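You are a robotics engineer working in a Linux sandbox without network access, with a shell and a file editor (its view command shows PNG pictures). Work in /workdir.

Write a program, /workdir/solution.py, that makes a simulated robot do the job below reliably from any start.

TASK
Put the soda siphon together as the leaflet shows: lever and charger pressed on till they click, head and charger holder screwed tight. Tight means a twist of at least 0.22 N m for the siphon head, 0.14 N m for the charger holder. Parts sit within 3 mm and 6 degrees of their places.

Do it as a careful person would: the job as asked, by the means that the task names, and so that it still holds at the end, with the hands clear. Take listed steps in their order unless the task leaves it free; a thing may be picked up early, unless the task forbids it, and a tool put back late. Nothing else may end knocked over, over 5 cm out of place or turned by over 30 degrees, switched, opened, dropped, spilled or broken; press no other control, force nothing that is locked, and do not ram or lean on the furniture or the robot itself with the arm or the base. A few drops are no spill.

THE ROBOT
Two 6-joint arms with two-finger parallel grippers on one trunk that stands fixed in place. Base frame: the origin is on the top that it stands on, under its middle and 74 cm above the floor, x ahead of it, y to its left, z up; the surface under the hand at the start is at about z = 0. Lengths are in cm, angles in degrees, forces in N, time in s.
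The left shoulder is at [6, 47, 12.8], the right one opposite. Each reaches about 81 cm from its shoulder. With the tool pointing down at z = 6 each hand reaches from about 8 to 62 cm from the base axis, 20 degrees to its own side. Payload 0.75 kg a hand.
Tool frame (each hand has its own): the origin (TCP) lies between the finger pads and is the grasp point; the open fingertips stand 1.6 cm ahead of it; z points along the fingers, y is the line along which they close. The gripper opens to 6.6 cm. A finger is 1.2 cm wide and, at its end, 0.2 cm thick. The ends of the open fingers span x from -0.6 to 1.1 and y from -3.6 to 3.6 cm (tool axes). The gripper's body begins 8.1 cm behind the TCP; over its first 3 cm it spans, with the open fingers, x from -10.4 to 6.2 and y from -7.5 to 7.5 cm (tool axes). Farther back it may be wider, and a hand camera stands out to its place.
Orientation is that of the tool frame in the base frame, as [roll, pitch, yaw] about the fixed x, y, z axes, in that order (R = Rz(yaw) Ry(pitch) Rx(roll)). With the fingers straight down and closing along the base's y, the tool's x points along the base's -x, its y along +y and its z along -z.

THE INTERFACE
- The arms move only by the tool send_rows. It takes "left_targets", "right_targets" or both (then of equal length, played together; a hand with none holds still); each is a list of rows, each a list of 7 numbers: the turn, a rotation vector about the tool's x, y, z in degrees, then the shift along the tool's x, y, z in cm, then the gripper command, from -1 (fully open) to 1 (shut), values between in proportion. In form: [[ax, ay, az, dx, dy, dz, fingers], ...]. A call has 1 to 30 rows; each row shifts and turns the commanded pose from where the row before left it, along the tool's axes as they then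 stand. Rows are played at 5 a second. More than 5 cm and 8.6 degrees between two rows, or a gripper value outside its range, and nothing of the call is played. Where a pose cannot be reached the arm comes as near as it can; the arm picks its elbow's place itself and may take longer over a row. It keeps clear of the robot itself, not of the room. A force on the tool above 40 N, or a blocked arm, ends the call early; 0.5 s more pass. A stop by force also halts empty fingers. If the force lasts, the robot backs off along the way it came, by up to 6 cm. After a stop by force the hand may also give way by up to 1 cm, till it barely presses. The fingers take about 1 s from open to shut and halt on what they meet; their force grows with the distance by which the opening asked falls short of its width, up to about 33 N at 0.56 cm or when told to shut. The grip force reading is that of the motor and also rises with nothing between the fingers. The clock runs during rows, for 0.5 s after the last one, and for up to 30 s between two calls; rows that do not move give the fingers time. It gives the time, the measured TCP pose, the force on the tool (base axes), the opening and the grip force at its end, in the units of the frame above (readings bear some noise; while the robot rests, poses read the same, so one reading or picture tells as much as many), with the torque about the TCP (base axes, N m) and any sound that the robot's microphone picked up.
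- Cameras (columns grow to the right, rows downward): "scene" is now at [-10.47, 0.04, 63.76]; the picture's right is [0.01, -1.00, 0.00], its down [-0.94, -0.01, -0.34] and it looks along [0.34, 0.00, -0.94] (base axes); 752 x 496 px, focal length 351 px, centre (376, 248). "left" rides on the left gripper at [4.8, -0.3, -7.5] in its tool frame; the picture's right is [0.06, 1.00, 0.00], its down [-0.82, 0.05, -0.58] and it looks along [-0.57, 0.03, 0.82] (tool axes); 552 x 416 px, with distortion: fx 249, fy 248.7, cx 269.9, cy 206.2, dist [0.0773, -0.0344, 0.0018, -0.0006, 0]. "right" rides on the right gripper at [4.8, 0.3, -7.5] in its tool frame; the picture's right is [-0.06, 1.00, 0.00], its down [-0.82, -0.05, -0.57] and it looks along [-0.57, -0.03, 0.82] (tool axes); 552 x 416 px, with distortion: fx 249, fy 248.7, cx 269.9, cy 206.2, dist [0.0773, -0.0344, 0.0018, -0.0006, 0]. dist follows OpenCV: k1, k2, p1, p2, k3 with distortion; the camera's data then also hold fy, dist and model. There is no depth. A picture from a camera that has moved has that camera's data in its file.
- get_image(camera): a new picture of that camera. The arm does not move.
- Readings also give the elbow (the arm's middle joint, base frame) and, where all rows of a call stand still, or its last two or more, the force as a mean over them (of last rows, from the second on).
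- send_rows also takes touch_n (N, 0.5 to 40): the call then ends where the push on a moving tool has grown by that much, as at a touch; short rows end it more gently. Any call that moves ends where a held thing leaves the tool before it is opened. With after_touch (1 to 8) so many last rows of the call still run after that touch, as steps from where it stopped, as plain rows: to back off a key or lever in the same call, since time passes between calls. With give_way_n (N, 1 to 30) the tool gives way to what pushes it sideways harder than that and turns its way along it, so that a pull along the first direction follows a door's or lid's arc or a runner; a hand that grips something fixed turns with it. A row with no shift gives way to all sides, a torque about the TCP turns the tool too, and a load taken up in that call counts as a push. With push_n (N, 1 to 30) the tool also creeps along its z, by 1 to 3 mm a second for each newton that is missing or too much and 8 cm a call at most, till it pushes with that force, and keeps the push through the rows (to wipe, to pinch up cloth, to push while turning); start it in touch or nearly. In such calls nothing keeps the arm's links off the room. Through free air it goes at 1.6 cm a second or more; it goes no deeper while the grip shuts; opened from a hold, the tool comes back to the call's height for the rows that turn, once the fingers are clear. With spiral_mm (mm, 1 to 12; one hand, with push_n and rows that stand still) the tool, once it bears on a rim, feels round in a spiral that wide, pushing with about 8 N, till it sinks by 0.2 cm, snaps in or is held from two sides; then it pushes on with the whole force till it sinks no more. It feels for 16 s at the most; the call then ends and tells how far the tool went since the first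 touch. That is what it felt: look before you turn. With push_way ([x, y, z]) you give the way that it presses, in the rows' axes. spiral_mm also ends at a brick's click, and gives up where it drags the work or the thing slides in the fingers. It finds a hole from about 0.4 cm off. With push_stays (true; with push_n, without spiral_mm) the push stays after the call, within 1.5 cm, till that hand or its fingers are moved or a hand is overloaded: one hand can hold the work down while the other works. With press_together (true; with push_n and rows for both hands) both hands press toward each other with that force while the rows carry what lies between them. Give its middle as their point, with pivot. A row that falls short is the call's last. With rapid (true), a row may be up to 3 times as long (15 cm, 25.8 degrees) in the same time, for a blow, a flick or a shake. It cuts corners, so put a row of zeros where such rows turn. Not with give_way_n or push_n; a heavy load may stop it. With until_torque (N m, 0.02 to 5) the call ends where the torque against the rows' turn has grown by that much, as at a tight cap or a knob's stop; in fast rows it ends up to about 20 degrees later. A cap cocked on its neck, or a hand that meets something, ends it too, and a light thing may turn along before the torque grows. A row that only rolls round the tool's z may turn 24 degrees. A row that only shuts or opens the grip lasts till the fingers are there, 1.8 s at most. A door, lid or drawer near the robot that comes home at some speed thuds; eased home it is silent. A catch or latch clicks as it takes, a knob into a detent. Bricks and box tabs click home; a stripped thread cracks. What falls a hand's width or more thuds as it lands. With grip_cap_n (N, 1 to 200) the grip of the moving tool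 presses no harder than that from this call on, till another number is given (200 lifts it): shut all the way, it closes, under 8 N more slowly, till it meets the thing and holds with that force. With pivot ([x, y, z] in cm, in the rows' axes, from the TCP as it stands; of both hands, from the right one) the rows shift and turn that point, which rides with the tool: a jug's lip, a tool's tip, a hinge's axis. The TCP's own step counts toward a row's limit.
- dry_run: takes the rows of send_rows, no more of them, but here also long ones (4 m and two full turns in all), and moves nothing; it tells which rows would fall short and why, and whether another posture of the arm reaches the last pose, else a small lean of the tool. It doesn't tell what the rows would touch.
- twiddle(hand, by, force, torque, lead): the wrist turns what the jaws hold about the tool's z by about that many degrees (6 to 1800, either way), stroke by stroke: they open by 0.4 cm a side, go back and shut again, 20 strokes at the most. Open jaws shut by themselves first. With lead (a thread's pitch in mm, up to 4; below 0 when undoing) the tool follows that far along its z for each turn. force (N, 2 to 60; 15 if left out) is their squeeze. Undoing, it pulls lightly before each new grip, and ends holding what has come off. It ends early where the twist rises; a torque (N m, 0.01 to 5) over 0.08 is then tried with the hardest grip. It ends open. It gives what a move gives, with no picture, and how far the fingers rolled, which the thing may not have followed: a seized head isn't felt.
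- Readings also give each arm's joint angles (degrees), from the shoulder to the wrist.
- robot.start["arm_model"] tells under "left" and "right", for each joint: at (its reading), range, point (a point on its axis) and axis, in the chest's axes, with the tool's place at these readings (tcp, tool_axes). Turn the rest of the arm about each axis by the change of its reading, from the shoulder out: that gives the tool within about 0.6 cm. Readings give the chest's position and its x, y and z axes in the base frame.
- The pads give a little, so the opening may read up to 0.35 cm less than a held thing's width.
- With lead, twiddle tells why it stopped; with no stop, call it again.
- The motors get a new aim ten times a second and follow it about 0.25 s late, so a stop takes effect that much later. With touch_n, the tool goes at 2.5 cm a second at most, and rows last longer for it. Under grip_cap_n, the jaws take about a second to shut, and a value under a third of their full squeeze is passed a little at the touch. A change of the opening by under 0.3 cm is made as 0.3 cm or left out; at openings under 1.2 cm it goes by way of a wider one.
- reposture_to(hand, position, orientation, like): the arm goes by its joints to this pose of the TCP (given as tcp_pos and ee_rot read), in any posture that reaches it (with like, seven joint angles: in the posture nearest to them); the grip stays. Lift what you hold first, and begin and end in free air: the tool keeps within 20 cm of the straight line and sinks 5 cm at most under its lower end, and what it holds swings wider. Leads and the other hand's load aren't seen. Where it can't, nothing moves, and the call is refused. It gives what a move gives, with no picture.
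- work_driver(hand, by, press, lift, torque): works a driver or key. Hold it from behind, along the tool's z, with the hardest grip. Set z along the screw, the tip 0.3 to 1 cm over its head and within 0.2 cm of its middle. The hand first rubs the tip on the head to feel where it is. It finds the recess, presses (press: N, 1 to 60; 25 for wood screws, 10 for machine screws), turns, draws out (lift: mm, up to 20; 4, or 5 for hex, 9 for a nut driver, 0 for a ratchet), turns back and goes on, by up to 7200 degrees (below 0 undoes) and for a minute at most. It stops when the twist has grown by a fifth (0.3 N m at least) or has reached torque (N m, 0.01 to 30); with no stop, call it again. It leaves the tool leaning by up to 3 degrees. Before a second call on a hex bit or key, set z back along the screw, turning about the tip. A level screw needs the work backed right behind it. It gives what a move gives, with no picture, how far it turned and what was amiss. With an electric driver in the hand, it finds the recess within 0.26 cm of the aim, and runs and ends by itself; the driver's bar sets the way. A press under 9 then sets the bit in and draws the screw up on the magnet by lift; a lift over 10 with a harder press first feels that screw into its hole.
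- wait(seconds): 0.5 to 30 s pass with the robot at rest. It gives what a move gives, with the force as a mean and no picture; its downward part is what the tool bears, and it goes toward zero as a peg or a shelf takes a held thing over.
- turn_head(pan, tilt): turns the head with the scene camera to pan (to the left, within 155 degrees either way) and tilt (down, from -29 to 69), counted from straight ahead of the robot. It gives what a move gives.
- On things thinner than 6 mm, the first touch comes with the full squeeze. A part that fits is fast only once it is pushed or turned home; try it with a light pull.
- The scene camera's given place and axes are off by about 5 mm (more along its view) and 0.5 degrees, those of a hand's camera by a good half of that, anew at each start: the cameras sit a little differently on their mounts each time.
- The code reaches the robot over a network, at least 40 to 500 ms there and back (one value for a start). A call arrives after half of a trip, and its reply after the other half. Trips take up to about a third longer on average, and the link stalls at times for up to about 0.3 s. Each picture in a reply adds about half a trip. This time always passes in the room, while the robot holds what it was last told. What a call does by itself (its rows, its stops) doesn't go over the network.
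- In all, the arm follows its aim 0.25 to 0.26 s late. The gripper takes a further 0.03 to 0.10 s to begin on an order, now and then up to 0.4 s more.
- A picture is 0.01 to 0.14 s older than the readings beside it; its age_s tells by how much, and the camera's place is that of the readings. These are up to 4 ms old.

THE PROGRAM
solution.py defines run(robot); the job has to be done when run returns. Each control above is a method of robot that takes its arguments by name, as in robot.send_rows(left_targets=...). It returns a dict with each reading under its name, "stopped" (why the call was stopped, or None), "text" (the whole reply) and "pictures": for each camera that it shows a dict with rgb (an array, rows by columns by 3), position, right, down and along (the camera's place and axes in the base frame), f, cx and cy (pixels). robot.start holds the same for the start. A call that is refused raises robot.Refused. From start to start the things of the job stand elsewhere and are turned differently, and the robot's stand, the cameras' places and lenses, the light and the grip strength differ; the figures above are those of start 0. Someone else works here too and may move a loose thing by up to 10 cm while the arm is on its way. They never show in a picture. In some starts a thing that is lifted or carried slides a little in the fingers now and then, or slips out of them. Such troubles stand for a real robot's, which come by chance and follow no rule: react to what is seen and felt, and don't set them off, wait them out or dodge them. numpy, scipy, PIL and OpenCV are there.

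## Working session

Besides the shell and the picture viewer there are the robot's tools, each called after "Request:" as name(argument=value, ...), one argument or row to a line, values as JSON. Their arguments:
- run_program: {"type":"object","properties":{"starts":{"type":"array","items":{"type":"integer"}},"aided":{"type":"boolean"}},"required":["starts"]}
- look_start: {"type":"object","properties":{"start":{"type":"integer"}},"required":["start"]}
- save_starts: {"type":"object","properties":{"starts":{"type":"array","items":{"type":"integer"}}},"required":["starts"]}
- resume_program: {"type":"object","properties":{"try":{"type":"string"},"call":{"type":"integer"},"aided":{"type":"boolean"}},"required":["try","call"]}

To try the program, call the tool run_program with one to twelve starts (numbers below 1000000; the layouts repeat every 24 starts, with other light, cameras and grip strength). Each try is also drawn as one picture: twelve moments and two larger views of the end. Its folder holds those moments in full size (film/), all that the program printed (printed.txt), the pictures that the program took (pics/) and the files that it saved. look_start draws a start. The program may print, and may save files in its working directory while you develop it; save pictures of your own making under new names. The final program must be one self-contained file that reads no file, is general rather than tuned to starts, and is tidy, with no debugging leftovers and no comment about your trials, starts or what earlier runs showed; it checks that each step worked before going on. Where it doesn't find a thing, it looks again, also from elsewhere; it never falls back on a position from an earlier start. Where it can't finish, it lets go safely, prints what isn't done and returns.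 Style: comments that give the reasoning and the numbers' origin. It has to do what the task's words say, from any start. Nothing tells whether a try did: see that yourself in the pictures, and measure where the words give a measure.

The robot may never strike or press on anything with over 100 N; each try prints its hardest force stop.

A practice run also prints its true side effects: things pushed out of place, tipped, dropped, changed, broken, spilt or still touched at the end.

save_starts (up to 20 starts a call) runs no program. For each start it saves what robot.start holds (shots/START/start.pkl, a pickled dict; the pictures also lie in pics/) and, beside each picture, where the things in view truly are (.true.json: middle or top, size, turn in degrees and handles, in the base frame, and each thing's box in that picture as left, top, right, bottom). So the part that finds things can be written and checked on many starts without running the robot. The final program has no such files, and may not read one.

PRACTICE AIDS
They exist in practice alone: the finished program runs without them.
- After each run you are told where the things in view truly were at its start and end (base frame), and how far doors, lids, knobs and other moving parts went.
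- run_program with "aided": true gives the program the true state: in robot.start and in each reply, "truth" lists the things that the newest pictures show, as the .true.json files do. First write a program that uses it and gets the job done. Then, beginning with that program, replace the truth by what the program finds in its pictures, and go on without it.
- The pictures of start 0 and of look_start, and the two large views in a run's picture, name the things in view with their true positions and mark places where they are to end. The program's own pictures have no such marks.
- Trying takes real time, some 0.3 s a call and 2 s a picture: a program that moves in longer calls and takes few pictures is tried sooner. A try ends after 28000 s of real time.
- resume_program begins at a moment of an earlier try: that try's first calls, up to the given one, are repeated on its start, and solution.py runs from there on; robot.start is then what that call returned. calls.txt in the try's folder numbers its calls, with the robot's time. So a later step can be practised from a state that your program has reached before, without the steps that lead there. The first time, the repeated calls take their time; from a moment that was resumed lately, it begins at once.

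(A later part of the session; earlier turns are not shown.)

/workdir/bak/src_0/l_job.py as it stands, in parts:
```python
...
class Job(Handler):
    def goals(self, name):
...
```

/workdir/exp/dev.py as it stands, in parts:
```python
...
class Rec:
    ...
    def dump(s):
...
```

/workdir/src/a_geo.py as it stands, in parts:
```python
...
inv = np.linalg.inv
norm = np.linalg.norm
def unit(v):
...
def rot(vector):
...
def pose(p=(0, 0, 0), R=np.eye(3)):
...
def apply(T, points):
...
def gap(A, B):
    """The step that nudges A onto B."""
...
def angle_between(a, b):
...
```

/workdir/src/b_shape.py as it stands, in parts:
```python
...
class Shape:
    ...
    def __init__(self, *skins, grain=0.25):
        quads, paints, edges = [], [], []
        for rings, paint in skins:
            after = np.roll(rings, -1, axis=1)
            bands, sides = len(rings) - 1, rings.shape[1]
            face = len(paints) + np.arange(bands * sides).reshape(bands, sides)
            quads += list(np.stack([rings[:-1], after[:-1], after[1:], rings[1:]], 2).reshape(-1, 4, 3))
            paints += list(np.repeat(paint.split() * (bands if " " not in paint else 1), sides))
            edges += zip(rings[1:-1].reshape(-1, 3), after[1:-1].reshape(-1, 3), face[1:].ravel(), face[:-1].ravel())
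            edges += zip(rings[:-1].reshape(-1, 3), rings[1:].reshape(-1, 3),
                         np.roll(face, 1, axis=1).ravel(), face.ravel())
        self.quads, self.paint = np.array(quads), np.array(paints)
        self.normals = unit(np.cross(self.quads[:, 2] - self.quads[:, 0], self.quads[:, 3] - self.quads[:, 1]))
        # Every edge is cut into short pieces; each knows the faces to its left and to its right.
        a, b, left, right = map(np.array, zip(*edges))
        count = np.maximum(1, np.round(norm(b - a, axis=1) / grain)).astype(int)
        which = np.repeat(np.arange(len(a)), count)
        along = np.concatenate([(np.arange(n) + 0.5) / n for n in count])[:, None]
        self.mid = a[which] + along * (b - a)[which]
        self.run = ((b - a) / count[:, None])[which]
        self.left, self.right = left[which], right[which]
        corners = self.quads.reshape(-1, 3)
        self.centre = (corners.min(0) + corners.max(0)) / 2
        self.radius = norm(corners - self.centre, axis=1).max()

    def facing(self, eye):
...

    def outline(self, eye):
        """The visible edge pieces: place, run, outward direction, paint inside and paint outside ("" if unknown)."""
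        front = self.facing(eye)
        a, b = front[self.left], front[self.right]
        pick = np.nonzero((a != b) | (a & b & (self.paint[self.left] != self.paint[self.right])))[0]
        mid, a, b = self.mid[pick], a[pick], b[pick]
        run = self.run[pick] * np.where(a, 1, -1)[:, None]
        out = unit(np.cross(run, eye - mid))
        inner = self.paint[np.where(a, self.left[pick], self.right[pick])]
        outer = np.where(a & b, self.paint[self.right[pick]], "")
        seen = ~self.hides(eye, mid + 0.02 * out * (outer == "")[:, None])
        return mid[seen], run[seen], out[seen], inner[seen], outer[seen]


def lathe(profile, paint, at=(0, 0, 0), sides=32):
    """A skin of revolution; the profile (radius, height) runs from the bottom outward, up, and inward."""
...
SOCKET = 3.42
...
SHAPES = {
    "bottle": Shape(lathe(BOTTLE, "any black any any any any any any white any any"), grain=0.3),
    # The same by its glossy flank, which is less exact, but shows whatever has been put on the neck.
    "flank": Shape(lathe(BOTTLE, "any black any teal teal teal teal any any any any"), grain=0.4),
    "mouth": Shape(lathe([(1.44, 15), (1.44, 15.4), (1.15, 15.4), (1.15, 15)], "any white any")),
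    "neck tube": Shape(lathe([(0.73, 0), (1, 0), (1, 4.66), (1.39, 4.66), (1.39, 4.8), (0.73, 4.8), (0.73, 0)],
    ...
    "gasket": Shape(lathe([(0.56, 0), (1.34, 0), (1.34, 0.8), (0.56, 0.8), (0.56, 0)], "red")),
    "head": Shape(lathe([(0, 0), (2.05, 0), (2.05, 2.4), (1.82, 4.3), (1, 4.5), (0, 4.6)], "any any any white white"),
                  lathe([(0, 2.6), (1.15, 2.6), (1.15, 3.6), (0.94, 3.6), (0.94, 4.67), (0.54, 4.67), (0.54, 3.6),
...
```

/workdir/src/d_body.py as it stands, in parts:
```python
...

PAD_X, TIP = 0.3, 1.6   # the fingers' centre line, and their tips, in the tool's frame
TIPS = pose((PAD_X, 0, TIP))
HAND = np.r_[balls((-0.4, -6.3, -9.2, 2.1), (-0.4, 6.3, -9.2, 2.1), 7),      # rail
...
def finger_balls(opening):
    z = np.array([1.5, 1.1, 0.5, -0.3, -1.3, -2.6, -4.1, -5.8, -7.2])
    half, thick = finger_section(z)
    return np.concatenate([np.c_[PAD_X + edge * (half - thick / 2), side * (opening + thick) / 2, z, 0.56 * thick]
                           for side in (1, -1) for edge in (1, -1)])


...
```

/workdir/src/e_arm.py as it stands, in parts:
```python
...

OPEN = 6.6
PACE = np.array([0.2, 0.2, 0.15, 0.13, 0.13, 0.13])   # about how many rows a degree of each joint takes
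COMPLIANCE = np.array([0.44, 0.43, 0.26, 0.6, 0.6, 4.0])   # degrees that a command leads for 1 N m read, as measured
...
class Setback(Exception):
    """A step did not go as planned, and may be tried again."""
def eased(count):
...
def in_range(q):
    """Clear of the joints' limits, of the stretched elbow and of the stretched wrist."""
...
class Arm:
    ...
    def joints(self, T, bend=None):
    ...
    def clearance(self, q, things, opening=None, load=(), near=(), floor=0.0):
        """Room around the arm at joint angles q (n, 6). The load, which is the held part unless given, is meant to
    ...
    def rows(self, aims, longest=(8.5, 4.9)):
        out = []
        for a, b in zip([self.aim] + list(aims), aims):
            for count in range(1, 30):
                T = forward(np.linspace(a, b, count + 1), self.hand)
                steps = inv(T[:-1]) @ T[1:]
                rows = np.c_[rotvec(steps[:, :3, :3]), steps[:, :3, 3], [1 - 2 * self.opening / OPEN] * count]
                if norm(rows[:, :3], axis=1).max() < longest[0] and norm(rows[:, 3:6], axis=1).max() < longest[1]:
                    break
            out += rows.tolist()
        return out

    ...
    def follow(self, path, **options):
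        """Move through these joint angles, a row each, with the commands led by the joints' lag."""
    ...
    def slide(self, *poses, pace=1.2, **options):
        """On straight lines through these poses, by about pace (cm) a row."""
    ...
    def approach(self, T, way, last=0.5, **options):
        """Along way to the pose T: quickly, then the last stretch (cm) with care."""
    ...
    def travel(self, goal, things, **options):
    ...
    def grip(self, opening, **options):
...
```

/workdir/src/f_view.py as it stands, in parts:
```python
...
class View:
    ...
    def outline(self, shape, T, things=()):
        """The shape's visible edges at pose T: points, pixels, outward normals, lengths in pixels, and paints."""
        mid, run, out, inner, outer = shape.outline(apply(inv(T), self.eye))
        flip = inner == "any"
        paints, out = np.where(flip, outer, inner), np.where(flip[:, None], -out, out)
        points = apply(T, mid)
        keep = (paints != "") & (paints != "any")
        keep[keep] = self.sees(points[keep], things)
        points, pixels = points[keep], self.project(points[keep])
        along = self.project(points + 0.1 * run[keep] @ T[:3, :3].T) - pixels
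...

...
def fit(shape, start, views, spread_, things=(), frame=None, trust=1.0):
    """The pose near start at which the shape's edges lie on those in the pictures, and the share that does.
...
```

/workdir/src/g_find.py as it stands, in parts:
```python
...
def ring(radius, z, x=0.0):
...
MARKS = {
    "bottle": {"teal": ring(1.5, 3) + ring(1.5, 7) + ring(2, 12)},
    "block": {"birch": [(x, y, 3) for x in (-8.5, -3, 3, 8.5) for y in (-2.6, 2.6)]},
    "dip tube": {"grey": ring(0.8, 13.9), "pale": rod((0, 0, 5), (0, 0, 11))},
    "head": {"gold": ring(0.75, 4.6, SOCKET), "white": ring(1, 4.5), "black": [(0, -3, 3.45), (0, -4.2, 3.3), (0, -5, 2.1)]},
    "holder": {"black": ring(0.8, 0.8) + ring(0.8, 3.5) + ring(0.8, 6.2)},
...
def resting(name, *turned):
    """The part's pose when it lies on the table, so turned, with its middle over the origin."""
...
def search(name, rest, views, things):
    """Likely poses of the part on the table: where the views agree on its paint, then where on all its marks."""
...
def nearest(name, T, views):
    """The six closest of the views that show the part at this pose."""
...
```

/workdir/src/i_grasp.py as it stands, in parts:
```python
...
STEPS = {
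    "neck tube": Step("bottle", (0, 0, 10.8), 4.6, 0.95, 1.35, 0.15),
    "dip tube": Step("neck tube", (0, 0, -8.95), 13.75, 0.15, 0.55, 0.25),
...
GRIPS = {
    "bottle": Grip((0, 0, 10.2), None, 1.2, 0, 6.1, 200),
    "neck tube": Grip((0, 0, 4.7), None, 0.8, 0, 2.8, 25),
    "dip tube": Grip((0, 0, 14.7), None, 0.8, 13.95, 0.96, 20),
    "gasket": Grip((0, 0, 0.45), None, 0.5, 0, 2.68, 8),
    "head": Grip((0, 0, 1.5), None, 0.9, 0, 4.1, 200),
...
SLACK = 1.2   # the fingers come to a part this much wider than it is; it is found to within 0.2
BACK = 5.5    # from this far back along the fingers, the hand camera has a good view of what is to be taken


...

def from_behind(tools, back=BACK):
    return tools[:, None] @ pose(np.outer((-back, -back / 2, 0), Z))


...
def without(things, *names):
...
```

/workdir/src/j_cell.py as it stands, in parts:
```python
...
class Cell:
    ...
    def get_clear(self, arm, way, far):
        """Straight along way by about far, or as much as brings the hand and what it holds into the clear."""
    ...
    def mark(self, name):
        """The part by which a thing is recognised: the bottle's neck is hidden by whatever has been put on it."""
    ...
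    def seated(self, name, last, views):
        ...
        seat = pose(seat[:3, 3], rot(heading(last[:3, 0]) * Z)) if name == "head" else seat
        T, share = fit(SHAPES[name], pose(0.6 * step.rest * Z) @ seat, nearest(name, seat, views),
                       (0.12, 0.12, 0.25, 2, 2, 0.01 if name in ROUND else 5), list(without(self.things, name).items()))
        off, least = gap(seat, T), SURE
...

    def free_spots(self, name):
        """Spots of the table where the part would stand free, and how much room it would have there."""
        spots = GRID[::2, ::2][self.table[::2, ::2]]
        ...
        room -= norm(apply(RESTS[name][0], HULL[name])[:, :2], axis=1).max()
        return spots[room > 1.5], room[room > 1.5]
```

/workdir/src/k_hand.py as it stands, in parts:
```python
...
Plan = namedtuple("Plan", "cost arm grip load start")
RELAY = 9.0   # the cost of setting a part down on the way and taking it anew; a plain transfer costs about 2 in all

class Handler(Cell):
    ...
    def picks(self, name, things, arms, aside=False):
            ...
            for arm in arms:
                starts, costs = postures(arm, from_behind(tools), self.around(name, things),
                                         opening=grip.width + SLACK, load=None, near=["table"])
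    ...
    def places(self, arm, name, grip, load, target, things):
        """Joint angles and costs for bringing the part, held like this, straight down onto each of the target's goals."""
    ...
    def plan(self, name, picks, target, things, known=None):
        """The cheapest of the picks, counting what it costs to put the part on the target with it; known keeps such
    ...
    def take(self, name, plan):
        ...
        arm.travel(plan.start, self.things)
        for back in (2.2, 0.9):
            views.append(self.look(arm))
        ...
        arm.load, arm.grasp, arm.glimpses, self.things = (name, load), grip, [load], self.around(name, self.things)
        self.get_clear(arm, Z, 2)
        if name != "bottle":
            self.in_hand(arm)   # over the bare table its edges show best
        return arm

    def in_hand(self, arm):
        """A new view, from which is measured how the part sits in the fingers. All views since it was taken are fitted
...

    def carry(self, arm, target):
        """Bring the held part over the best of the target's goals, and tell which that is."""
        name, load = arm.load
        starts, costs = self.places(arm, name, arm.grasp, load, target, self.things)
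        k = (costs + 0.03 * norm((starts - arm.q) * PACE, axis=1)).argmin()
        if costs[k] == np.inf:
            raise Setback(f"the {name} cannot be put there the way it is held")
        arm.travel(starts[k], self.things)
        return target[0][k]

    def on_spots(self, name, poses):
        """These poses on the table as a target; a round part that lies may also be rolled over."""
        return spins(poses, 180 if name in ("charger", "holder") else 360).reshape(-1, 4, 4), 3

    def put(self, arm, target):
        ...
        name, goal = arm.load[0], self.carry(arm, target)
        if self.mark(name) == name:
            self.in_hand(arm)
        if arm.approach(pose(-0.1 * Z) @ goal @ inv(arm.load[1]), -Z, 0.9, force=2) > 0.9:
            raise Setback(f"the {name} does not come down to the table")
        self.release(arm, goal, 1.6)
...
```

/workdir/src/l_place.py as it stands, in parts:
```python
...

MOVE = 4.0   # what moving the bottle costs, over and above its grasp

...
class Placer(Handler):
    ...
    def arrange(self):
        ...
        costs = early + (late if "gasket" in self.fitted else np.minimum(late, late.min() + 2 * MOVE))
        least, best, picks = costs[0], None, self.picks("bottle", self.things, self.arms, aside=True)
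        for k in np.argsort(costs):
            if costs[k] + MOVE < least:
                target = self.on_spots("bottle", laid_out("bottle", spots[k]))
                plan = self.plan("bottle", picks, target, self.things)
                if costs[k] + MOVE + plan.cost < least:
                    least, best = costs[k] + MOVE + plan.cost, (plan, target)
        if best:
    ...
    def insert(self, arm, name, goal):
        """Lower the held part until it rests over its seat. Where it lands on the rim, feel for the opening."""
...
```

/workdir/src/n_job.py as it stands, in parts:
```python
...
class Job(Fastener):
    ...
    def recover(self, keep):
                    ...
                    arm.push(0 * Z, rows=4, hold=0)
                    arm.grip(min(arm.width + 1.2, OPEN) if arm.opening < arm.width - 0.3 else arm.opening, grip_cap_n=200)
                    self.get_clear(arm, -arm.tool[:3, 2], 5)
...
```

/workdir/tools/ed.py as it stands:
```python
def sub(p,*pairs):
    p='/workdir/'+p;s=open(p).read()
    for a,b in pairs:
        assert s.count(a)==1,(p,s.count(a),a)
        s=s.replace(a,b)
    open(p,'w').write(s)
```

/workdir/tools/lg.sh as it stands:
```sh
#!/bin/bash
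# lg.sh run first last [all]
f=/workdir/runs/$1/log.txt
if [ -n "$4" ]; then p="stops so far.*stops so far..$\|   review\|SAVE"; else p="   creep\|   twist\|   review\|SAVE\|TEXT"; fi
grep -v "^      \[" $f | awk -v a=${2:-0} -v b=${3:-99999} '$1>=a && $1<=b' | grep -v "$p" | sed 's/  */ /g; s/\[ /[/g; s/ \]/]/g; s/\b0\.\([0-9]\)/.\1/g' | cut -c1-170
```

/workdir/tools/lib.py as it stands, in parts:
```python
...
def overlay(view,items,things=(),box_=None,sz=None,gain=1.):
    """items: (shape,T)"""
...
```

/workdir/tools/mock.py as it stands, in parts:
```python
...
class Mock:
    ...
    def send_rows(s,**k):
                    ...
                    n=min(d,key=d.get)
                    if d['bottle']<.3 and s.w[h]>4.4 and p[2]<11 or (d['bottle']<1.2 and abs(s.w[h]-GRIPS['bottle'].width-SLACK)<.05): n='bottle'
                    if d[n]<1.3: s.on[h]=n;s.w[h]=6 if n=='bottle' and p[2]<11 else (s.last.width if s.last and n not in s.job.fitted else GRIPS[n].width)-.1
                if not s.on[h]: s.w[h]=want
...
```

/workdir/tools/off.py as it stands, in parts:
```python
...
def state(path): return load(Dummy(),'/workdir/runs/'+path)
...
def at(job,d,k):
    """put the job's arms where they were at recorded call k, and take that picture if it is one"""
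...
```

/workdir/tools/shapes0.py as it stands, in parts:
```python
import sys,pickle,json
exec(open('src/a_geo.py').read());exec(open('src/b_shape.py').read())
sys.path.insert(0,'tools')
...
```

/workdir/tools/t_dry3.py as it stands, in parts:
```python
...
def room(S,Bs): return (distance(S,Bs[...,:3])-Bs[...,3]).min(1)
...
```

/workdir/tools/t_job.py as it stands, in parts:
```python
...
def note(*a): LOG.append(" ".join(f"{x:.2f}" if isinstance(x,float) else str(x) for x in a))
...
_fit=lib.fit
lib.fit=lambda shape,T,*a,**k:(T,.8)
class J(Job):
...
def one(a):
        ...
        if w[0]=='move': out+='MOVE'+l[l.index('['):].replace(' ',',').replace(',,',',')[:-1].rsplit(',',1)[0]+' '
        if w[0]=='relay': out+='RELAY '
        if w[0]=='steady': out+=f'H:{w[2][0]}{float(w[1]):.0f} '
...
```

```bash
cd /workdir && python3 - <<'E'
import sys;sys.path.insert(0,'tools')
from ed import sub
sub('src/i_grasp.py',('4.6, 0.95, 1.35, 0.15)','4.6, 0.95, 1.1, 0.15)'),
('''BACK = 5.5    # from this far back along the fingers, the hand camera has a good view of what is to be taken
''','''

def halts(name):
    """How far back along the fingers the hand waits on its way to a part: twice for a good view, then to go on with
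    care. The bottle is known by its mouth, which stands well above the grip."""
    return np.array([5.5, 2.2, 0.9]) + 3.5 * (name == "bottle")
'''),
('def from_behind(tools, back=BACK):','def from_behind(tools, back):'))
sub('src/d_body.py',('side * (opening + thick) / 2, z, 0.56 * thick]','side * (min(opening, OPEN) + thick) / 2, z, 0.56 * thick]'),
('PAD_X, TIP = 0.3, 1.6   # the fingers\' centre line, and their tips, in the tool\'s frame\n','OPEN = 6.6              # the widest opening\nPAD_X, TIP = 0.3, 1.6   # the fingers\' centre line, and their tips, in the tool\'s frame\n'))
sub('src/e_arm.py',('OPEN = 6.6\n',''),
('[1 - 2 * self.opening / OPEN] * count]','[max(1 - 2 * self.opening / OPEN, -1)] * count]'))
sub('src/n_job.py',('arm.grip(min(arm.width + 1.2, OPEN) if arm.opening','arm.grip(arm.width + SLACK if arm.opening'))
sub('src/j_cell.py',('pose(0.6 * step.rest * Z) @ seat','pose(0.6 * step.rest * (name != "neck tube") * Z) @ seat'))
sub('src/k_hand.py',
('from_behind(tools), self.around','from_behind(tools, halts(name)[0]), self.around'),
('for back in (2.2, 0.9):','for back in halts(name)[1:]:'),
('''        self.get_clear(arm, Z, 2)
        if name != "bottle":
            self.in_hand(arm)   # over the bare table its edges show best
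''','''        if name == "bottle":
            arm.slide(pose(LIFT * Z) @ arm.tool)
        else:
            self.get_clear(arm, Z, 2)
            self.in_hand(arm)   # over the bare table its edges show best
'''),
('''RELAY = 9.0   # the''','''LIFT = 2.5    # how high over the table a part is brought to a spot
RELAY = 9.0   # the'''),
('.reshape(-1, 4, 4), 3\n','.reshape(-1, 4, 4), LIFT\n'),
('''    def carry(self, arm, target):
        """Bring the held part over the best of the target's goals, and tell which that is."""
        name, load = arm.load
        starts, costs = self.places(arm, name, arm.grasp, load, target, self.things)
        k = (costs + 0.03 * norm((starts - arm.q) * PACE, axis=1)).argmin()
        if costs[k] == np.inf:
            raise Setback(f"the {name} cannot be put there the way it is held")
        arm.travel(starts[k], self.things)
        return target[0][k]
''','''    def lane(self, start, end):
        """Points of the bottle's shortest way over the bare table from one spot to another, or None if there is none."""
        spots = np.r_[[start * (1, 1, 0), end * (1, 1, 0)], self.free_spots("bottle", 1)[0]]
        apart = norm(spots[:, None] - spots, axis=2) + 0.01
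        before, way = dijkstra(apart * (apart < 2.8), indices=1, return_predecessors=True)[1], [0]
        while way[-1] > 1 or len(way) == 1:
            way.append(before[way[-1]])
        if way[-1] == 1:
            far = np.r_[0, np.cumsum(apart[way[:-1], way[1:]])]
            return np.transpose([np.interp(far[-1] * eased(int(far[-1] / 1.3) + 4), far, axis) for axis in spots[way].T])

    def carry(self, arm, target):
        """Bring the held part over the best of the target's goals, and tell which that is. The bottle is tall and heavy,
        so it goes low over the table and round the other things wherever it can."""
        (name, load), goals = arm.load, target[0]
        starts, costs = self.places(arm, name, arm.grasp, load, target, self.things)
        order = np.argsort(costs + 0.03 * norm((starts - arm.q) * PACE, axis=1))[:np.isfinite(costs).sum()]
        if not len(order):
            raise Setback(f"the {name} cannot be put there the way it is held")
        now = arm.tool @ load
        for k in order[:12 * (name == "bottle")]:
            way, step = self.lane(now[:3, 3], goals[k, :3, 3]), gap(now, pose(LIFT * Z) @ goals[k])
            if way is not None:
                t = eased(len(way))[:, None]
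                q = arm.joints(pose(way + (now[2, 3] + t * step[2]) * Z, rot(t * step[3:]) @ now[:3, :3]) @ inv(load))
                smooth = in_range(q).all() and abs(np.diff(np.r_[[arm.q], q], axis=0)).max() < 25
                if smooth and arm.clearance(q, self.things, near=["table"]).min() > 0.6:
                    note("lane", len(q))
                    arm.follow(q, free=True)
                    return goals[k]
        arm.travel(starts[order[0]], self.things)
        return goals[order[0]]
'''),
('''        if self.mark(name) == name:
            self.in_hand(arm)
        if arm.approach(pose(-0.1 * Z) @ goal @ inv(arm.load[1]), -Z, 0.9, force=2) > 0.9:
''','''        if name != "bottle":
            self.in_hand(arm)
        if arm.approach(pose(-0.1 * Z) @ goal @ inv(arm.load[1]), -Z, 1.8, force=2) > 1.7:   # it may have slid down
'''),
)
sub('src/j_cell.py',('''    def free_spots(self, name):
        """Spots of the table where the part would stand free, and how much room it would have there."""''','''    def free_spots(self, name, least=1.5):
        """Spots of the table where the part would have at least this much room round it, and how much that is."""'''),
('return spots[room > 1.5], room[room > 1.5]','return spots[room > least], room[room > least]'))
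sub('src/l_place.py',('''        least, best, picks = costs[0], None,''','''        costs[1:] += [MOVE * (1 + 2 * (self.lane(spots[0], spot) is None)) for spot in spots[1:]]
        least, best, picks = costs[0], None,'''),
('''            if costs[k] + MOVE < least:''','''            if costs[k] < least:'''),
('''                if costs[k] + MOVE + plan.cost < least:
                    least, best = costs[k] + MOVE + plan.cost, (plan, target)''','''                if costs[k] + plan.cost < least:
                    least, best = costs[k] + plan.cost, (plan, target)'''),
('MOVE = 4.0   # what moving the bottle costs, over and above its grasp','MOVE = 4.0   # what moving the bottle costs, over and above its grasp; three times that if it must go over other things'))
sub('tools/mock.py',(" or (d['bottle']<1.2 and abs(s.w[h]-GRIPS['bottle'].width-SLACK)<.05): n='bottle'"," or (d['bottle']<.3 and s.w[h]>6.5): n='bottle'"),("6 if n=='bottle' and p[2]<11 else","6 if n=='bottle' else"))
sub('tools/t_job.py',("        if w[0]=='relay'","        if w[0]=='lane': out+=f'lane{w[1]} '\n        if w[0]=='relay'"))
E
cat tools/build.sh; head -20 tools/lib.py; export OMP_NUM_THREADS=1 OPENBLAS_NUM_THREADS=1; time python3 tools/t_job.py 0 0 0 1 2 3
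```

```text
#!/bin/bash
# usage: build.sh [extra files]
cd /workdir; cat src/*.py "$@" > solution.py; python3 -m py_compile solution.py && wc -l solution.py
import sys,pickle,json,glob,time,os
_R='/workdir/'
for _f in sorted(glob.glob(_R+'src/*.py')): exec(compile(open(_f).read(),_f,'exec'))
def note(*a):pass
def show(*a,**k):pass
sys.path.insert(0,_R+'tools')
from sheet import sheet
np.set_printoptions(precision=2,suppress=True,linewidth=200)
def overlay(view,items,things=(),box_=None,sz=None,gain=1.):
    """items: (shape,T)"""
    O=[view.outline(s,T,things) for s,T in items]
    H,W=view.rgb.shape[:2];A=np.array([[1.,0,0],[0,1,0]]);size=(W,H)
    if sz:
        u=np.concatenate([view.project(apply(T,s.mid[::7])) for s,T in items]);lo=np.clip(u.min(0),0,[W,H]);hi=np.clip(u.max(0),0,[W,H]);c=(lo+hi)/2;k=sz/((hi-lo).max()*1.15+24)
        A=np.array([[k,0,sz/2-k*c[0]],[0,k,sz/2-k*c[1]]]);size=(sz,sz)
    im=cv2.warpAffine(view.rgb[...,::-1],A,size,flags=cv2.INTER_CUBIC);im=(255*(im/255)**(1/gain)).astype(np.uint8)
    for P,u,n,l,p in O:
        if not len(u): continue
        off,sure=view.edges(u,n,p,1.5)
        for q,g in zip(u@A[:,:2].T+A[:,2],sure*ramp(abs(off),1.6,.6)): cv2.circle(im,tuple((q*16).astype(int)),14,(0,255,0) if g>.4 else (255,0,255),-1,cv2.LINE_AA,4)
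 0 BAD  56s calls 250 pics 59 T 534 MOVE[12.,,1.2,0. bot:r1 lane27 nec:l3 
     !SETBACK the neck tube is not seen on its seat nec:l4 
     !SETBACK the neck tube is not seen on its seat nec:l4 
     !SETBACK the neck tube is not seen on its seat nec:l4 
     !SETBACK the neck tube is not seen on its seat nec:l4 
     !SETBACK the neck tube is not seen on its seat nec:l4 
     !SETBACK the neck tube is not seen on its seat nec:l4 
     !SETBACK the neck tube is not seen on its seat 
 1 BAD  49s calls 214 pics 56 T 457 nec:l3 
     !SETBACK the neck tube is not seen on its seat nec:l4 
     !SETBACK the neck tube is not seen on its seat nec:l4 
     !SETBACK the neck tube is not seen on its seat nec:l4 
     !SETBACK the neck tube is not seen on its seat nec:l4 
     !SETBACK the neck tube is not seen on its seat nec:l4 
     !SETBACK the neck tube is not seen on its seat nec:l4 
     !SETBACK the neck tube is not seen on its seat 
 2 BAD  47s calls 249 pics 59 T 530 MOVE[12.,6. bot:l1 lane8 nec:l3 
     !SETBACK the neck tube is not seen on its seat nec:l4 
     !SETBACK the neck tube is not seen on its seat nec:l4 
     !SETBACK the neck tube is not seen on its seat nec:l4 
     !SETBACK the neck tube is not seen on its seat nec:l4 
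     !SETBACK the neck tube is not seen on its seat nec:l4 
     !SETBACK the neck tube is not seen on its seat nec:l4 
     !SETBACK the neck tube is not seen on its seat 
 3 BAD  59s calls 249 pics 59 T 523 MOVE[24.,,8.4,0. bot:l1 lane18 nec:l3 
     !SETBACK the neck tube is not seen on its seat nec:l4 
     !SETBACK the neck tube is not seen on its seat nec:l4 
     !SETBACK the neck tube is not seen on its seat nec:l4 
     !SETBACK the neck tube is not seen on its seat nec:l4 
     !SETBACK the neck tube is not seen on its seat nec:l4 
     !SETBACK the neck tube is not seen on its seat nec:l4 
     !SETBACK the neck tube is not seen on its seat 
real	1m56.063s
user	3m18.191s
sys	0m11.636s
```

```bash
cd /workdir && sed -i 's/lib.fit=lambda shape,T,\*a,\*\*k:(T,.8)/lib.fit=lambda shape,T,*a,**k:(T,.4 if shape is SHAPES["mouth"] else .8)/' tools/t_job.py && export OMP_NUM_THREADS=1 OPENBLAS_NUM_THREADS=1; (time python3 tools/t_job.py 0 0) > view/job_all.txt 2>&1 &
cd /workdir; cat tools/off.py; cat tools/t_rests.py | head -50; cat exp/dev.py
```

```text
import sys;sys.path.insert(0,'/workdir/tools')
from lib import *
_n,_s=note,show
exec(open('/workdir/exp/dev.py').read());note,show=_n,_s
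class Dummy: pass
def state(path): return load(Dummy(),'/workdir/runs/'+path)
class Replay:
    """gives back the recorded replies in order"""
    class Refused(Exception): pass
    def __init__(s,d,first=0):
        s.C=pickle.load(open(f'/workdir/runs/{d}/calls.pkl','rb'));s.k=first;s.start=s.C[first][2]
    def __getattr__(s,n):
        def g(**k):
            s.k+=1;assert s.C[s.k][0]==n,(s.k,n,s.C[s.k][0]);return s.C[s.k][2]
        return g
def at(job,d,k):
    """put the job's arms where they were at recorded call k, and take that picture if it is one"""
    R=Replay(d,k-1);job.robot=R
    for a in job.arms: a.robot=R;a.read([c[2] for c in R.C[:k+1] if 'left_tcp_pos' in c[2]][-1])
    if R.C[k][0]=='get_image':
        c=R.C[k][1]['camera'];return job.look(None if c=='scene' else job.arms[c=='right'])
import sys;sys.path.insert(0,'/workdir/tools')
from lib import *
from scipy.spatial import ConvexHull
def settle(P,com,d):
    """descend the height of the centre of mass over the direction that points down"""
    for step in np.geomspace(4,.03,160):
        c=unit(d+np.radians(step)*np.random.default_rng(int(step*1e6)).normal(size=(40,3)));c=np.r_[c,[d]]
        d=c[((P-com)@c.T).max(0).argmin()]
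    return d
for name,coms in (('head',[(.35,-.25,2.7),(.7,-.2,2.9),(.1,-.05,2.4)]),('lever',[(0,1.3,.95)])):
    P=SHAPES[name].quads.reshape(-1,3);P=P[ConvexHull(P).vertices]
    for com in map(np.array,coms):
        out=[]
        for d in unit(np.random.default_rng(0).normal(size=(300,3))):
            d=settle(P,com,d)
            for o in out:
                if angle_between(o[0],d)<4: o[1]+=1;break
            else: out.append([d,1])
        print(name,com)
        for d,n in sorted(out,key=lambda o:-o[1]):
            if n>2: print('   down',d,'%.0f%%'%(n/3),'tilt %.0f az %.0f'%(angle_between(d,-Z),heading(d)),'middle %.2f com %.2f'%(((P-SHAPES[name].centre)@d).max(),((P-com)@d).max()))


import pickle, os, traceback
np.set_printoptions(precision=2, suppress=True, linewidth=200)
LOG, SHOWN, REC = [], [], []


def note(*a):
    with open("log.txt", "a") as f:
        f.write(f"{len(REC[0].calls) + REC[0].base - 1 if REC else 0:3d} " + " ".join(f"{x:.2f}" if isinstance(x, float) else str(x) for x in a) + "\n")


def show(view, name, T, things=(), wanted=True, sz=200):
    if not wanted: return
    shape = SHAPES[name]
    held, view.held = view.held, [h for h in view.held if h[0] is not shape]
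    P, u, n, l, p = view.outline(shape, T, things)
    view.held = held
    H, W = view.rgb.shape[:2]
    w = u if len(u) > 5 and name != "bottle" else view.project(apply(T, shape.mid[shape.mid[:, 2] > shape.mid[:, 2].max() - 3]))
    lo, hi = np.clip(w.min(0), 0, [W, H]), np.clip(w.max(0), 0, [W, H])
    c, k = (lo + hi) / 2, sz / ((hi - lo).max() * 1.3 + 30)
    A = np.array([[k, 0, sz / 2 - k * c[0]], [0, k, sz / 2 - k * c[1]]])
    im = cv2.warpAffine(view.rgb[..., ::-1], A, (sz, sz), flags=cv2.INTER_CUBIC)
    if len(u):
        off, sure = view.edges(u, n, p, 1.5)
        for q, g in zip(u @ A[:, :2].T + A[:, 2], sure * ramp(abs(off), 1.6, .6)):
            cv2.circle(im, tuple((q * 16).astype(int)), 12, (0, 255, 0) if g > .4 else (255, 0, 255), -1, cv2.LINE_AA, 4)
    label = f"{len(REC[0].calls) + REC[0].base - 1 if REC else 0} {name}"
    cv2.putText(im, label, (3, 13), 0, 0.45, (0, 0, 0), 3); cv2.putText(im, label, (3, 13), 0, 0.45, (0, 255, 255), 1)
    SHOWN.append((int(label.split()[0]), cv2.imencode('.jpg', im)[1]))


class Rec:
    def __init__(s, robot):
        s._r = robot; s.start = robot.start; s.Refused = robot.Refused; s.calls = [0]; s.base = 0; REC[:] = [s]
        s.f = open('stream.pkl', 'wb'); pickle.dump(('start', {}, robot.start), s.f)

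    def __getattr__(s, n):
        f = getattr(s._r, n)
        def g(**k):
            r = f(**k); s.calls.append(0); pickle.dump((n, k, r), s.f)
            odd = [l for l in r.get("text", "").split("\n") if l and not l.startswith(("time", "left", "right", "chest", "head pan", "picture"))]
            if odd and n != "get_image":
                note("TEXT", odd, [k for k in r if not k.startswith(("time", "left", "right", "chest", "head pan", "picture", "text", "stopped"))])
            return r
        return g

    def dump(s):
        s.f.close()
        with open('stream.pkl', 'rb') as f:
            pickle.dump([pickle.load(f) for _ in s.calls], open('calls.pkl', 'wb'))
        os.remove('stream.pkl')
        pickle.dump(SHOWN, open('shown.pkl', 'wb'))


def save(job, tag):
    n = len(REC[0].calls) + REC[0].base - 1
    note("SAVE", tag)
    state = {k: v for k, v in job.__dict__.items() if k not in ("robot", "arms")}
    state = {k: ("ARM", v.hand) if isinstance(v, Arm) else v for k, v in state.items()}
    pickle.dump((n, state, [{k: tuple(v) if isinstance(v, Grip) else [a.load[1]] * bool(v) if k == "glimpses" and a.load else [] if k == "glimpses" else v for k, v in a.__dict__.items() if k not in ("robot", "other")} for a in job.arms]), open(f"state_{tag}.pkl", "wb"))


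def load(robot, path, call=None):
    n, state, arms = pickle.load(open(path, "rb"))
    job = Job.__new__(Job)
    job.robot, job.arms = robot, tuple(Arm.__new__(Arm) for _ in arms)
    for a, d, o in zip(job.arms, arms, job.arms[::-1]):
        d['mount'] = d.get('true_mount', d['mount'])
        a.__dict__.update({'readings': 1, 'snags': np.zeros((0, 6)), 'glimpses': [d['load'][1]] if d['load'] else [], **d}, robot=robot, other=o)
        a.grasp = a.grasp and Grip(*a.grasp)
    for a in job.arms: a.sounds = state.get("sounds", [])
    job.__dict__.update({k: job.arms[v[1] == "right"] if isinstance(v, tuple) and len(v) == 2 and isinstance(v[0], str) and v[0] == "ARM" else v for k, v in state.items()})
    robot.base = call or n
    if call:
        for a in job.arms:
            a.read(robot.start)
            a.aim, a.readings = a.felt_aim(), 1
    return job


main = run


def run(robot):
    robot = Rec(robot)
    try:
        main(robot)
    except Exception:
        note(traceback.format_exc())
        print(traceback.format_exc()[-400:])
    finally:
        robot.dump()
```

```bash
cd /workdir && for r in 046_start155 043_start130 046_start143; do echo == $r; ls runs/$r/*.pkl | xargs -n1 basename | tr '\n' ' '; echo; grep -n "get_image" runs/$r/calls.txt | awk -F: '{print $2}' | awk '{printf "%s ",$1}' | cut -c1-900 | tr ' ' '\n' | awk -v lo=$([ $r = 046_start143 ] && echo 470 || ([ $r = 046_start155 ] && echo 240 || echo 200)) '$1+0>=lo && $1+0<lo+70' | tr '\n' ' '; echo; tail -12 runs/$r/printed.txt | cut -c1-200; done; tools/lg.sh 046_start143 440 520 | tail -30
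```

```text
== 046_start155
calls.pkl shown.pkl state_10_0.pkl state_11_0.pkl state_11_1.pkl state_11_2.pkl state_8_0.pkl state_9_0.pkl 
244 249 251 253 256 258 260 262 264 266 268 270 272 274 276 278 280 282 285 287 289 291 293 295 297 299 301 303 305 307 309 
Setback: the left arm was stopped: stopped in row 5 (left hand): the held thing left the tool; the commanded pose is now the measured one
Setback: the neck tube is not where it was
Setback: the left arm was stopped: stopped in row 8 (left hand): the held thing left the tool; the commanded pose is now the measured one
Setback: the head is nowhere to be seen
Setback: the head is nowhere to be seen
Setback: the head is nowhere to be seen
Setback: the head is nowhere to be seen
Setback: the head is nowhere to be seen
Setback: the head is nowhere to be seen
Not done: place the head, screw the head, place the lever, press the lever, place the charger, press the charger, place the holder, screw the holder
== 043_start130
calls.pkl shown.pkl state_10_0.pkl state_11_0.pkl state_8_0.pkl state_9_0.pkl 
205 209 211 214 216 218 220 222 224 226 228 230 232 234 236 238 240 242 245 247 249 251 253 255 257 259 261 263 265 267 269 
Setback: the left arm was stopped: stopped in row 7 (left hand): the held thing left the tool; the commanded pose is now the measured one
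Setback: the head is nowhere to be seen
Setback: the head is nowhere to be seen
Setback: the head is nowhere to be seen
Setback: the head is nowhere to be seen
Setback: the head is nowhere to be seen
Setback: the head is nowhere to be seen
Not done: place the head, screw the head, place the lever, press the lever, place the charger, press the charger, place the holder, screw the holder
== 046_start143
calls.pkl shown.pkl state_10_0.pkl state_11_0.pkl state_11_1.pkl state_11_2.pkl state_11_3.pkl state_8_0.pkl state_9_0.pkl 
471 473 482 484 486 489 491 
Setback: the neck tube does not go in
Setback: the neck tube does not go in
Setback: the right arm was stopped: stopped in row 11 (right hand): the held thing left the tool; the commanded pose is now the measured one
~~~~~~~~~~~~~~^^^^^^^^^^^^^
  File "solution.py", line 1531, in recognise
    if not self.retrace(views):
           ~~~~~~~~~~~~^^^^^^^
  File "solution.py", line 1510, in retrace
    loose, old = without(self.things, "bottle", *self.fitted, *self.missing), self.things["bottle"]
                                                                              ~~~~~~~~~~~^^^^^^^^^^
KeyError: 'bottle'

440 grip gasket 2.61 4.80
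442 in hand gasket .87 .87 .90 [-.1 .01 .02 -.11 -.35 -.02] [-.03 0. .05 -.23 -.71 -.03]
444 in hand gasket .91 .87 .87 [-.01 0. .02 .07 .08 0.] [-.05 .01 .1 -.06 -1.17 -.06]
444 vantages [[2.5, 2.5, -2.5], [2.5, -2.5, -2.5]] [166.64 168.82]
446 in hand gasket .92 .88 .88 [-0. 0. 0. .05 -0. 0.] [-.06 0. .1 .05 -1.31 -.03]
448 in hand gasket .93 .88 .89 [-0. -0. .01 0. -.03 -0.] [-.05 -0. .09 .18 -1.2 -0.]
449 sighted dip tube .61 [0. .04 .06 0. -0. -0.]
461 lowered gasket [0. 0.] .26 [0. -.05] [-.82 -.19 -.04]
462 in hand gasket .88 .69 .79 [.02 -0. -.03 .08 .15 .01] [.23 0. -.33 .57 9.16 -.01]
466 seated gasket .86 [-.1 .04 .16 .42 -.52 0.]
468 STEP place head 848.70
468 outlook 
468 move bottle 16.72 [26.4 -12. 0.]
468 take bottle .97 right [80.36 22.75 63. 1.32 78.25 -8.53] [-.26 -0. -.97] (0, 0, 14.5)
471 sighted gasket .83 [-.03 -.2 -.08 -0. -0. -0.]
473 sighted gasket .80 [.02 .04 -.05 0. 0. -0.]
473 sighted gasket .82 [-.01 0. -0. -0. -0. -0.]
477 grip bottle 2.96 33.10
479 SETBACK the right arm was stopped: stopped in row 11 (right hand): the held thing left the tool; the commanded pose is now the measured one
491 Traceback (most recent call last):
```

```bash
cd /workdir && cat > tools/t_fallen.py <<'E'
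"""views of the heads that fell"""
import sys;sys.path.insert(0,'/workdir/tools')
from off import *
CASES={'046_start155':('state_8_0.pkl',[249,251,253,256,258,260,262,264,266,268,270,272,274,276,278,280,282]),
 '043_start130':('state_8_0.pkl',[209,211,214,216,218,220,222,224,226,228,230,232,234,236,238,240,242]),
 '046_start143':('state_8_0.pkl',[482,484,486,489,491])}
def case(d):
    st,calls=CASES[d];job=state(d+'/'+st);V=[at(job,d,k) for k in calls]
    return job,[v for v in V if v]
def rest_of(down,name='head'):
    d=unit(np.array(down,float));ax=np.cross(d,-Z);return resting(name,*(unit(ax)*angle_between(d,-Z)))
DOWNS=[(.22,.97,.12),(-.95,-.3,.12),(.17,-.39,.91),(-.59,-.33,.73),(.09,.65,.76),(.68,-.38,-.63)]
if __name__=='__main__':
    import lib
    for d in CASES:
        job,V=case(d);th=without(job.things,'head',*(['bottle'] if '143' in d else []),*job.fitted*('143' in d))
        lib.MARKS['head']={'black':MARKS['head']['black']}
        res=[]
        for dn in DOWNS:
            for T in search('head',rest_of(dn),V,th):
                T,s=fit(SHAPES['head'],T,nearest('head',T,V),(.5,.5,.15,3,3,8),list(th.items()),pose(apply(T,SHAPES['head'].centre)))
                res.append((s,dn,T))
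        res.sort(key=lambda r:-r[0])
        print(d)
        for s,dn,T in res[:6]: print('  %.2f'%s,dn,apply(T,SHAPES['head'].centre),-T[2,:3])
        pickle.dump([r[2] for r in res],open(f'/workdir/view/fallen_{d}.pkl','wb'))
E
export OMP_NUM_THREADS=1 OPENBLAS_NUM_THREADS=1; time python3 tools/t_fallen.py; cat view/job_all.txt
```

```text
046_start155
  0.59 (0.09, 0.65, 0.76) [ 12.22 -22.88   3.52] [0.12 0.61 0.78]
  0.42 (0.22, 0.97, 0.12) [ 36.46 -11.19   3.52] [0.22 0.97 0.11]
  0.38 (0.17, -0.39, 0.91) [-32.84 -45.3    1.73] [ 0.17 -0.39  0.91]
  0.35 (0.09, 0.65, 0.76) [  8.72 -21.26   3.43] [0.09 0.64 0.76]
  0.32 (0.22, 0.97, 0.12) [ 35.11 -12.47   3.55] [0.19 0.97 0.13]
  0.30 (0.22, 0.97, 0.12) [  9.47 -20.61   3.45] [0.2  0.97 0.14]
043_start130
  0.69 (0.17, -0.39, 0.91) [20.87  5.62  1.84] [ 0.14 -0.34  0.93]
  0.42 (-0.59, -0.33, 0.73) [19.33  6.71  2.64] [-0.54 -0.31  0.78]
  0.42 (0.09, 0.65, 0.76) [37.87 -2.04  3.41] [0.19 0.67 0.72]
  0.37 (0.17, -0.39, 0.91) [21.29 10.81  1.76] [ 0.15 -0.42  0.9 ]
  0.35 (0.09, 0.65, 0.76) [33.63 -3.26  3.64] [-0.02  0.61  0.79]
  0.30 (-0.95, -0.3, 0.12) [18.77  7.89  2.71] [-0.95 -0.28  0.14]
046_start143
  0.58 (0.68, -0.38, -0.63) [22.39 -1.7   1.71] [ 0.68 -0.37 -0.63]
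  0.52 (0.17, -0.39, 0.91) [25.27 -6.99  1.79] [ 0.19 -0.37  0.91]
  0.48 (0.17, -0.39, 0.91) [28.6   5.14  1.75] [ 0.14 -0.37  0.92]
  0.48 (0.17, -0.39, 0.91) [23.61 -1.33  1.77] [ 0.16 -0.46  0.88]
  0.42 (0.22, 0.97, 0.12) [ 34.2  -15.84   3.47] [0.22 0.97 0.11]
  0.40 (-0.59, -0.33, 0.73) [23.11 -6.71  2.58] [-0.57 -0.3   0.76]
real	0m54.962s
user	0m31.357s
sys	0m1.638s
```

```bash
cd /workdir && cat > tools/t_fallen2.py <<'E'
import sys;sys.path.insert(0,'/workdir/tools')
from t_fallen import *
rows=[]
for d in CASES:
    job,V=case(d);T=pickle.load(open(f'/workdir/view/fallen_{d}.pkl','rb'))[0]
    th=without(job.things,'head','bottle',*job.fitted)
    W=nearest('head',T,V)[:4]
    rows.append(np.hstack([overlay(v,[(SHAPES['head'],T)],list(th.items()),sz=330) for v in W]))
cv2.imwrite('/workdir/view/p.png',np.vstack(rows))
E
export OMP_NUM_THREADS=1 OPENBLAS_NUM_THREADS=1; python3 tools/t_fallen2.py; cat view/job_all.txt
```

```text
(no output)
```

View /workdir/view/p.png

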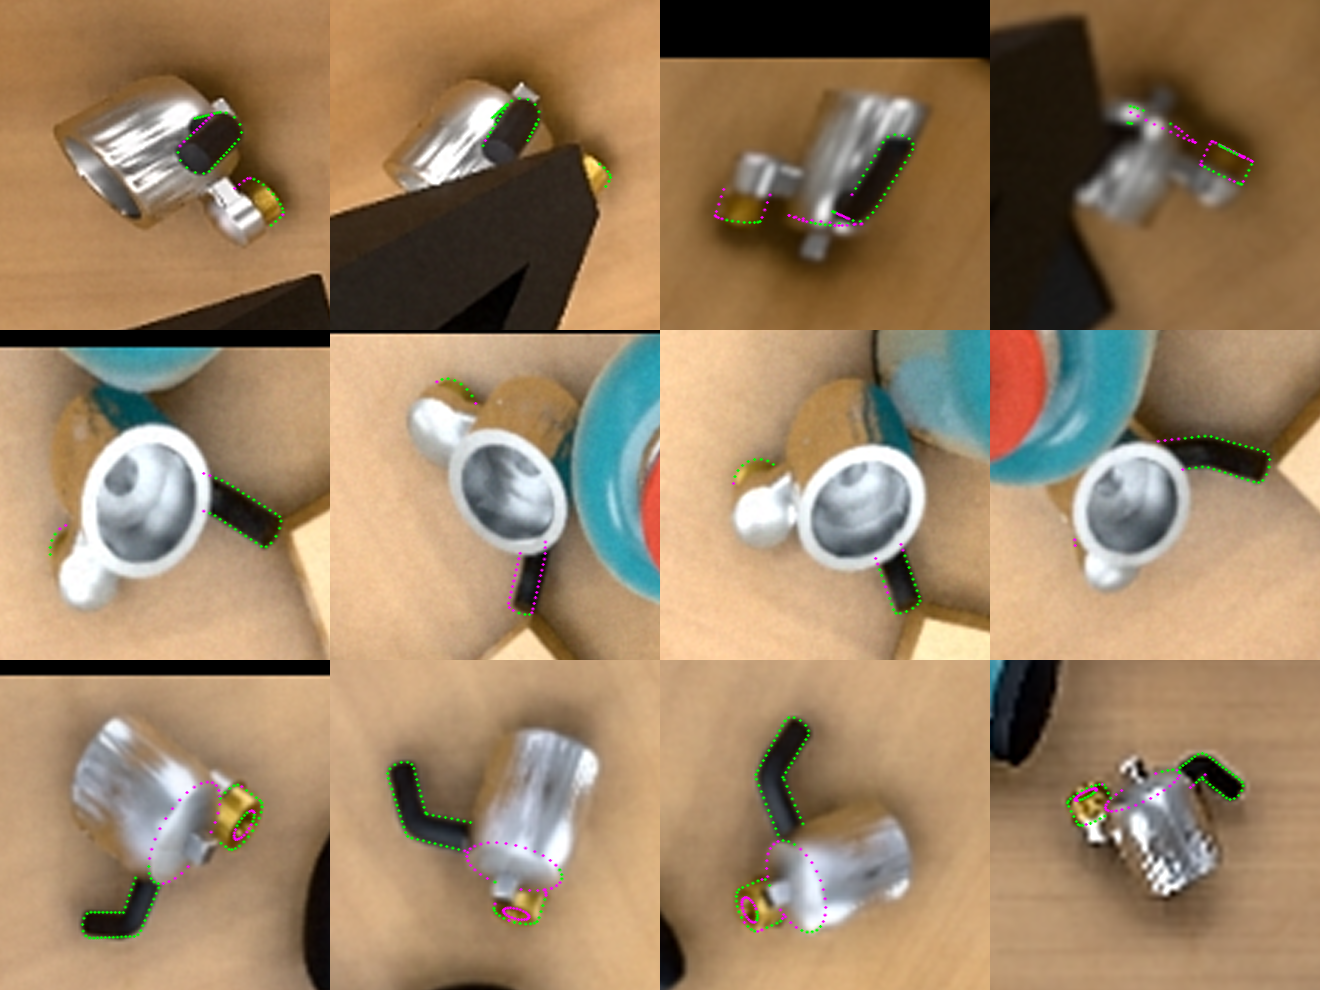

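```bash
cd /workdir && cat view/job_all.txt; python3 - <<'E'
import sys;sys.path.insert(0,'tools')
from ed import sub
sub('src/b_shape.py',
('''    def outline(self, eye):
        """The visible edge pieces: place, run, outward direction, paint inside and paint outside ("" if unknown)."""
        front = self.facing(eye)
        a, b = front[self.left], front[self.right]
        pick = np.nonzero((a != b) | (a & b & (self.paint[self.left] != self.paint[self.right])))[0]
''','''    def outline(self, eye, up):
        """The visible edge pieces: place, run, outward direction, paint inside and paint outside ("" if unknown).
        Chrome is white where it mirrors the room above; where it mirrors the table, it may look like anything."""
        front, rays = self.facing(eye), unit(self.quads[:, 0] - eye)
        mirrored = rays @ up - 2 * (rays * self.normals).sum(1) * (self.normals @ up)
        paint = np.where(self.paint == "chrome", np.where(mirrored > 0.25, "white", "any"), self.paint)
        a, b = front[self.left], front[self.right]
        pick = np.nonzero((a != b) | (a & b & self.border & (paint[self.left] != paint[self.right])))[0]
'''),
('''        inner = self.paint[np.where(a, self.left[pick], self.right[pick])]
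        outer = np.where(a & b, self.paint[self.right[pick]], "")''','''        inner = paint[np.where(a, self.left[pick], self.right[pick])]
        outer = np.where(a & b, paint[self.right[pick]], "")'''),
('''        corners = self.quads.reshape(-1, 3)
''','''        crease = (self.normals[self.left] * self.normals[self.right]).sum(1) < 0.8
        self.border = crease | (self.paint[self.left] != self.paint[self.right])
        corners = self.quads.reshape(-1, 3)
'''),
('''lathe([(0, 0), (2.05, 0), (2.05, 2.4), (1.82, 4.3), (1, 4.5), (0, 4.6)], "any any any white white")''','''lathe([(0, 0), (2.05, 0), (2.05, 2.4), (1.82, 4.3), (1, 4.5), (0, 4.6)], "chrome")'''))
sub('src/f_view.py',('shape.outline(apply(inv(T), self.eye))','shape.outline(apply(inv(T), self.eye), T[2, :3])'))
sub('src/g_find.py',
('''    "head": {"gold": ring(0.75, 4.6, SOCKET), "white": ring(1, 4.5), "black": [(0, -3, 3.45), (0, -4.2, 3.3), (0, -5, 2.1)]},''',
 '''    "head": {"black": [(0, -3, 3.45), (0, -4.2, 3.3), (0, -5, 2.1)], "gold": ring(0.75, 4.6, SOCKET), "white": ring(1, 4.5)},'''))
sub('tools/t_fallen.py',("        lib.MARKS['head']={'black':MARKS['head']['black']}\n",""))
E
export OMP_NUM_THREADS=1 OPENBLAS_NUM_THREADS=1; python3 tools/t_fallen.py; python3 tools/t_fallen2.py; cat view/job_all.txt
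```

```text
046_start155
  0.73 (0.09, 0.65, 0.76) [ 12.18 -22.88   3.41] [0.08 0.65 0.76]
  0.46 (0.22, 0.97, 0.12) [ 37.03 -11.05   3.58] [0.16 0.98 0.1 ]
  0.26 (0.22, 0.97, 0.12) [ 35.25 -12.53   3.55] [0.17 0.98 0.12]
  0.24 (0.22, 0.97, 0.12) [ 11.4  -22.57   3.54] [0.15 0.99 0.08]
  0.18 (0.22, 0.97, 0.12) [ 11.29 -20.38   3.67] [0.21 0.97 0.1 ]
  0.16 (0.68, -0.38, -0.63) [11.82 22.6   1.65] [ 0.72 -0.39 -0.57]
043_start130
  0.71 (0.17, -0.39, 0.91) [20.91  5.65  1.97] [ 0.15 -0.4   0.91]
  0.37 (0.22, 0.97, 0.12) [36.85 -1.24  3.6 ] [0.24 0.96 0.15]
  0.27 (0.09, 0.65, 0.76) [36.5  -4.12  3.53] [0.13 0.62 0.78]
  0.22 (-0.59, -0.33, 0.73) [21.99 10.08  2.51] [-0.56 -0.34  0.76]
  0.21 (-0.59, -0.33, 0.73) [20.26  6.2   2.43] [-0.46 -0.37  0.81]
  0.18 (0.68, -0.38, -0.63) [20.5   6.21  1.65] [ 0.62 -0.37 -0.69]
046_start143
  0.74 (0.68, -0.38, -0.63) [22.41 -1.72  1.81] [ 0.69 -0.41 -0.6 ]
  0.32 (0.22, 0.97, 0.12) [ 34.13 -15.66   3.52] [0.23 0.97 0.13]
  0.30 (0.68, -0.38, -0.63) [24.59  3.71  1.72] [ 0.69 -0.4  -0.6 ]
  0.29 (0.17, -0.39, 0.91) [21.04 -1.97  1.76] [ 0.21 -0.38  0.9 ]
  0.24 (0.09, 0.65, 0.76) [21.68 -3.08  3.46] [0.2  0.63 0.75]
  0.23 (0.09, 0.65, 0.76) [23.63  3.31  3.57] [0.1  0.65 0.75]
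 0 OK  143s calls 545 pics 85 T 1386 MOVE[12.,,1.2,0. bot:r1 lane27 nec:l3 dip:l4 gas:l3 MOVE[21.6,-9.6,0. bot:r1 lane15 hea:r2 H:l2 lev:r3 RELAY cha:l3 cha:r2 H:l2 hol:l2 H:l2 
 1 OK  111s calls 437 pics 73 T 1134 nec:l3 dip:l2 gas:l2 hea:l1 H:r2 lev:r5 H:r2 cha:l2 hol:l4 
```

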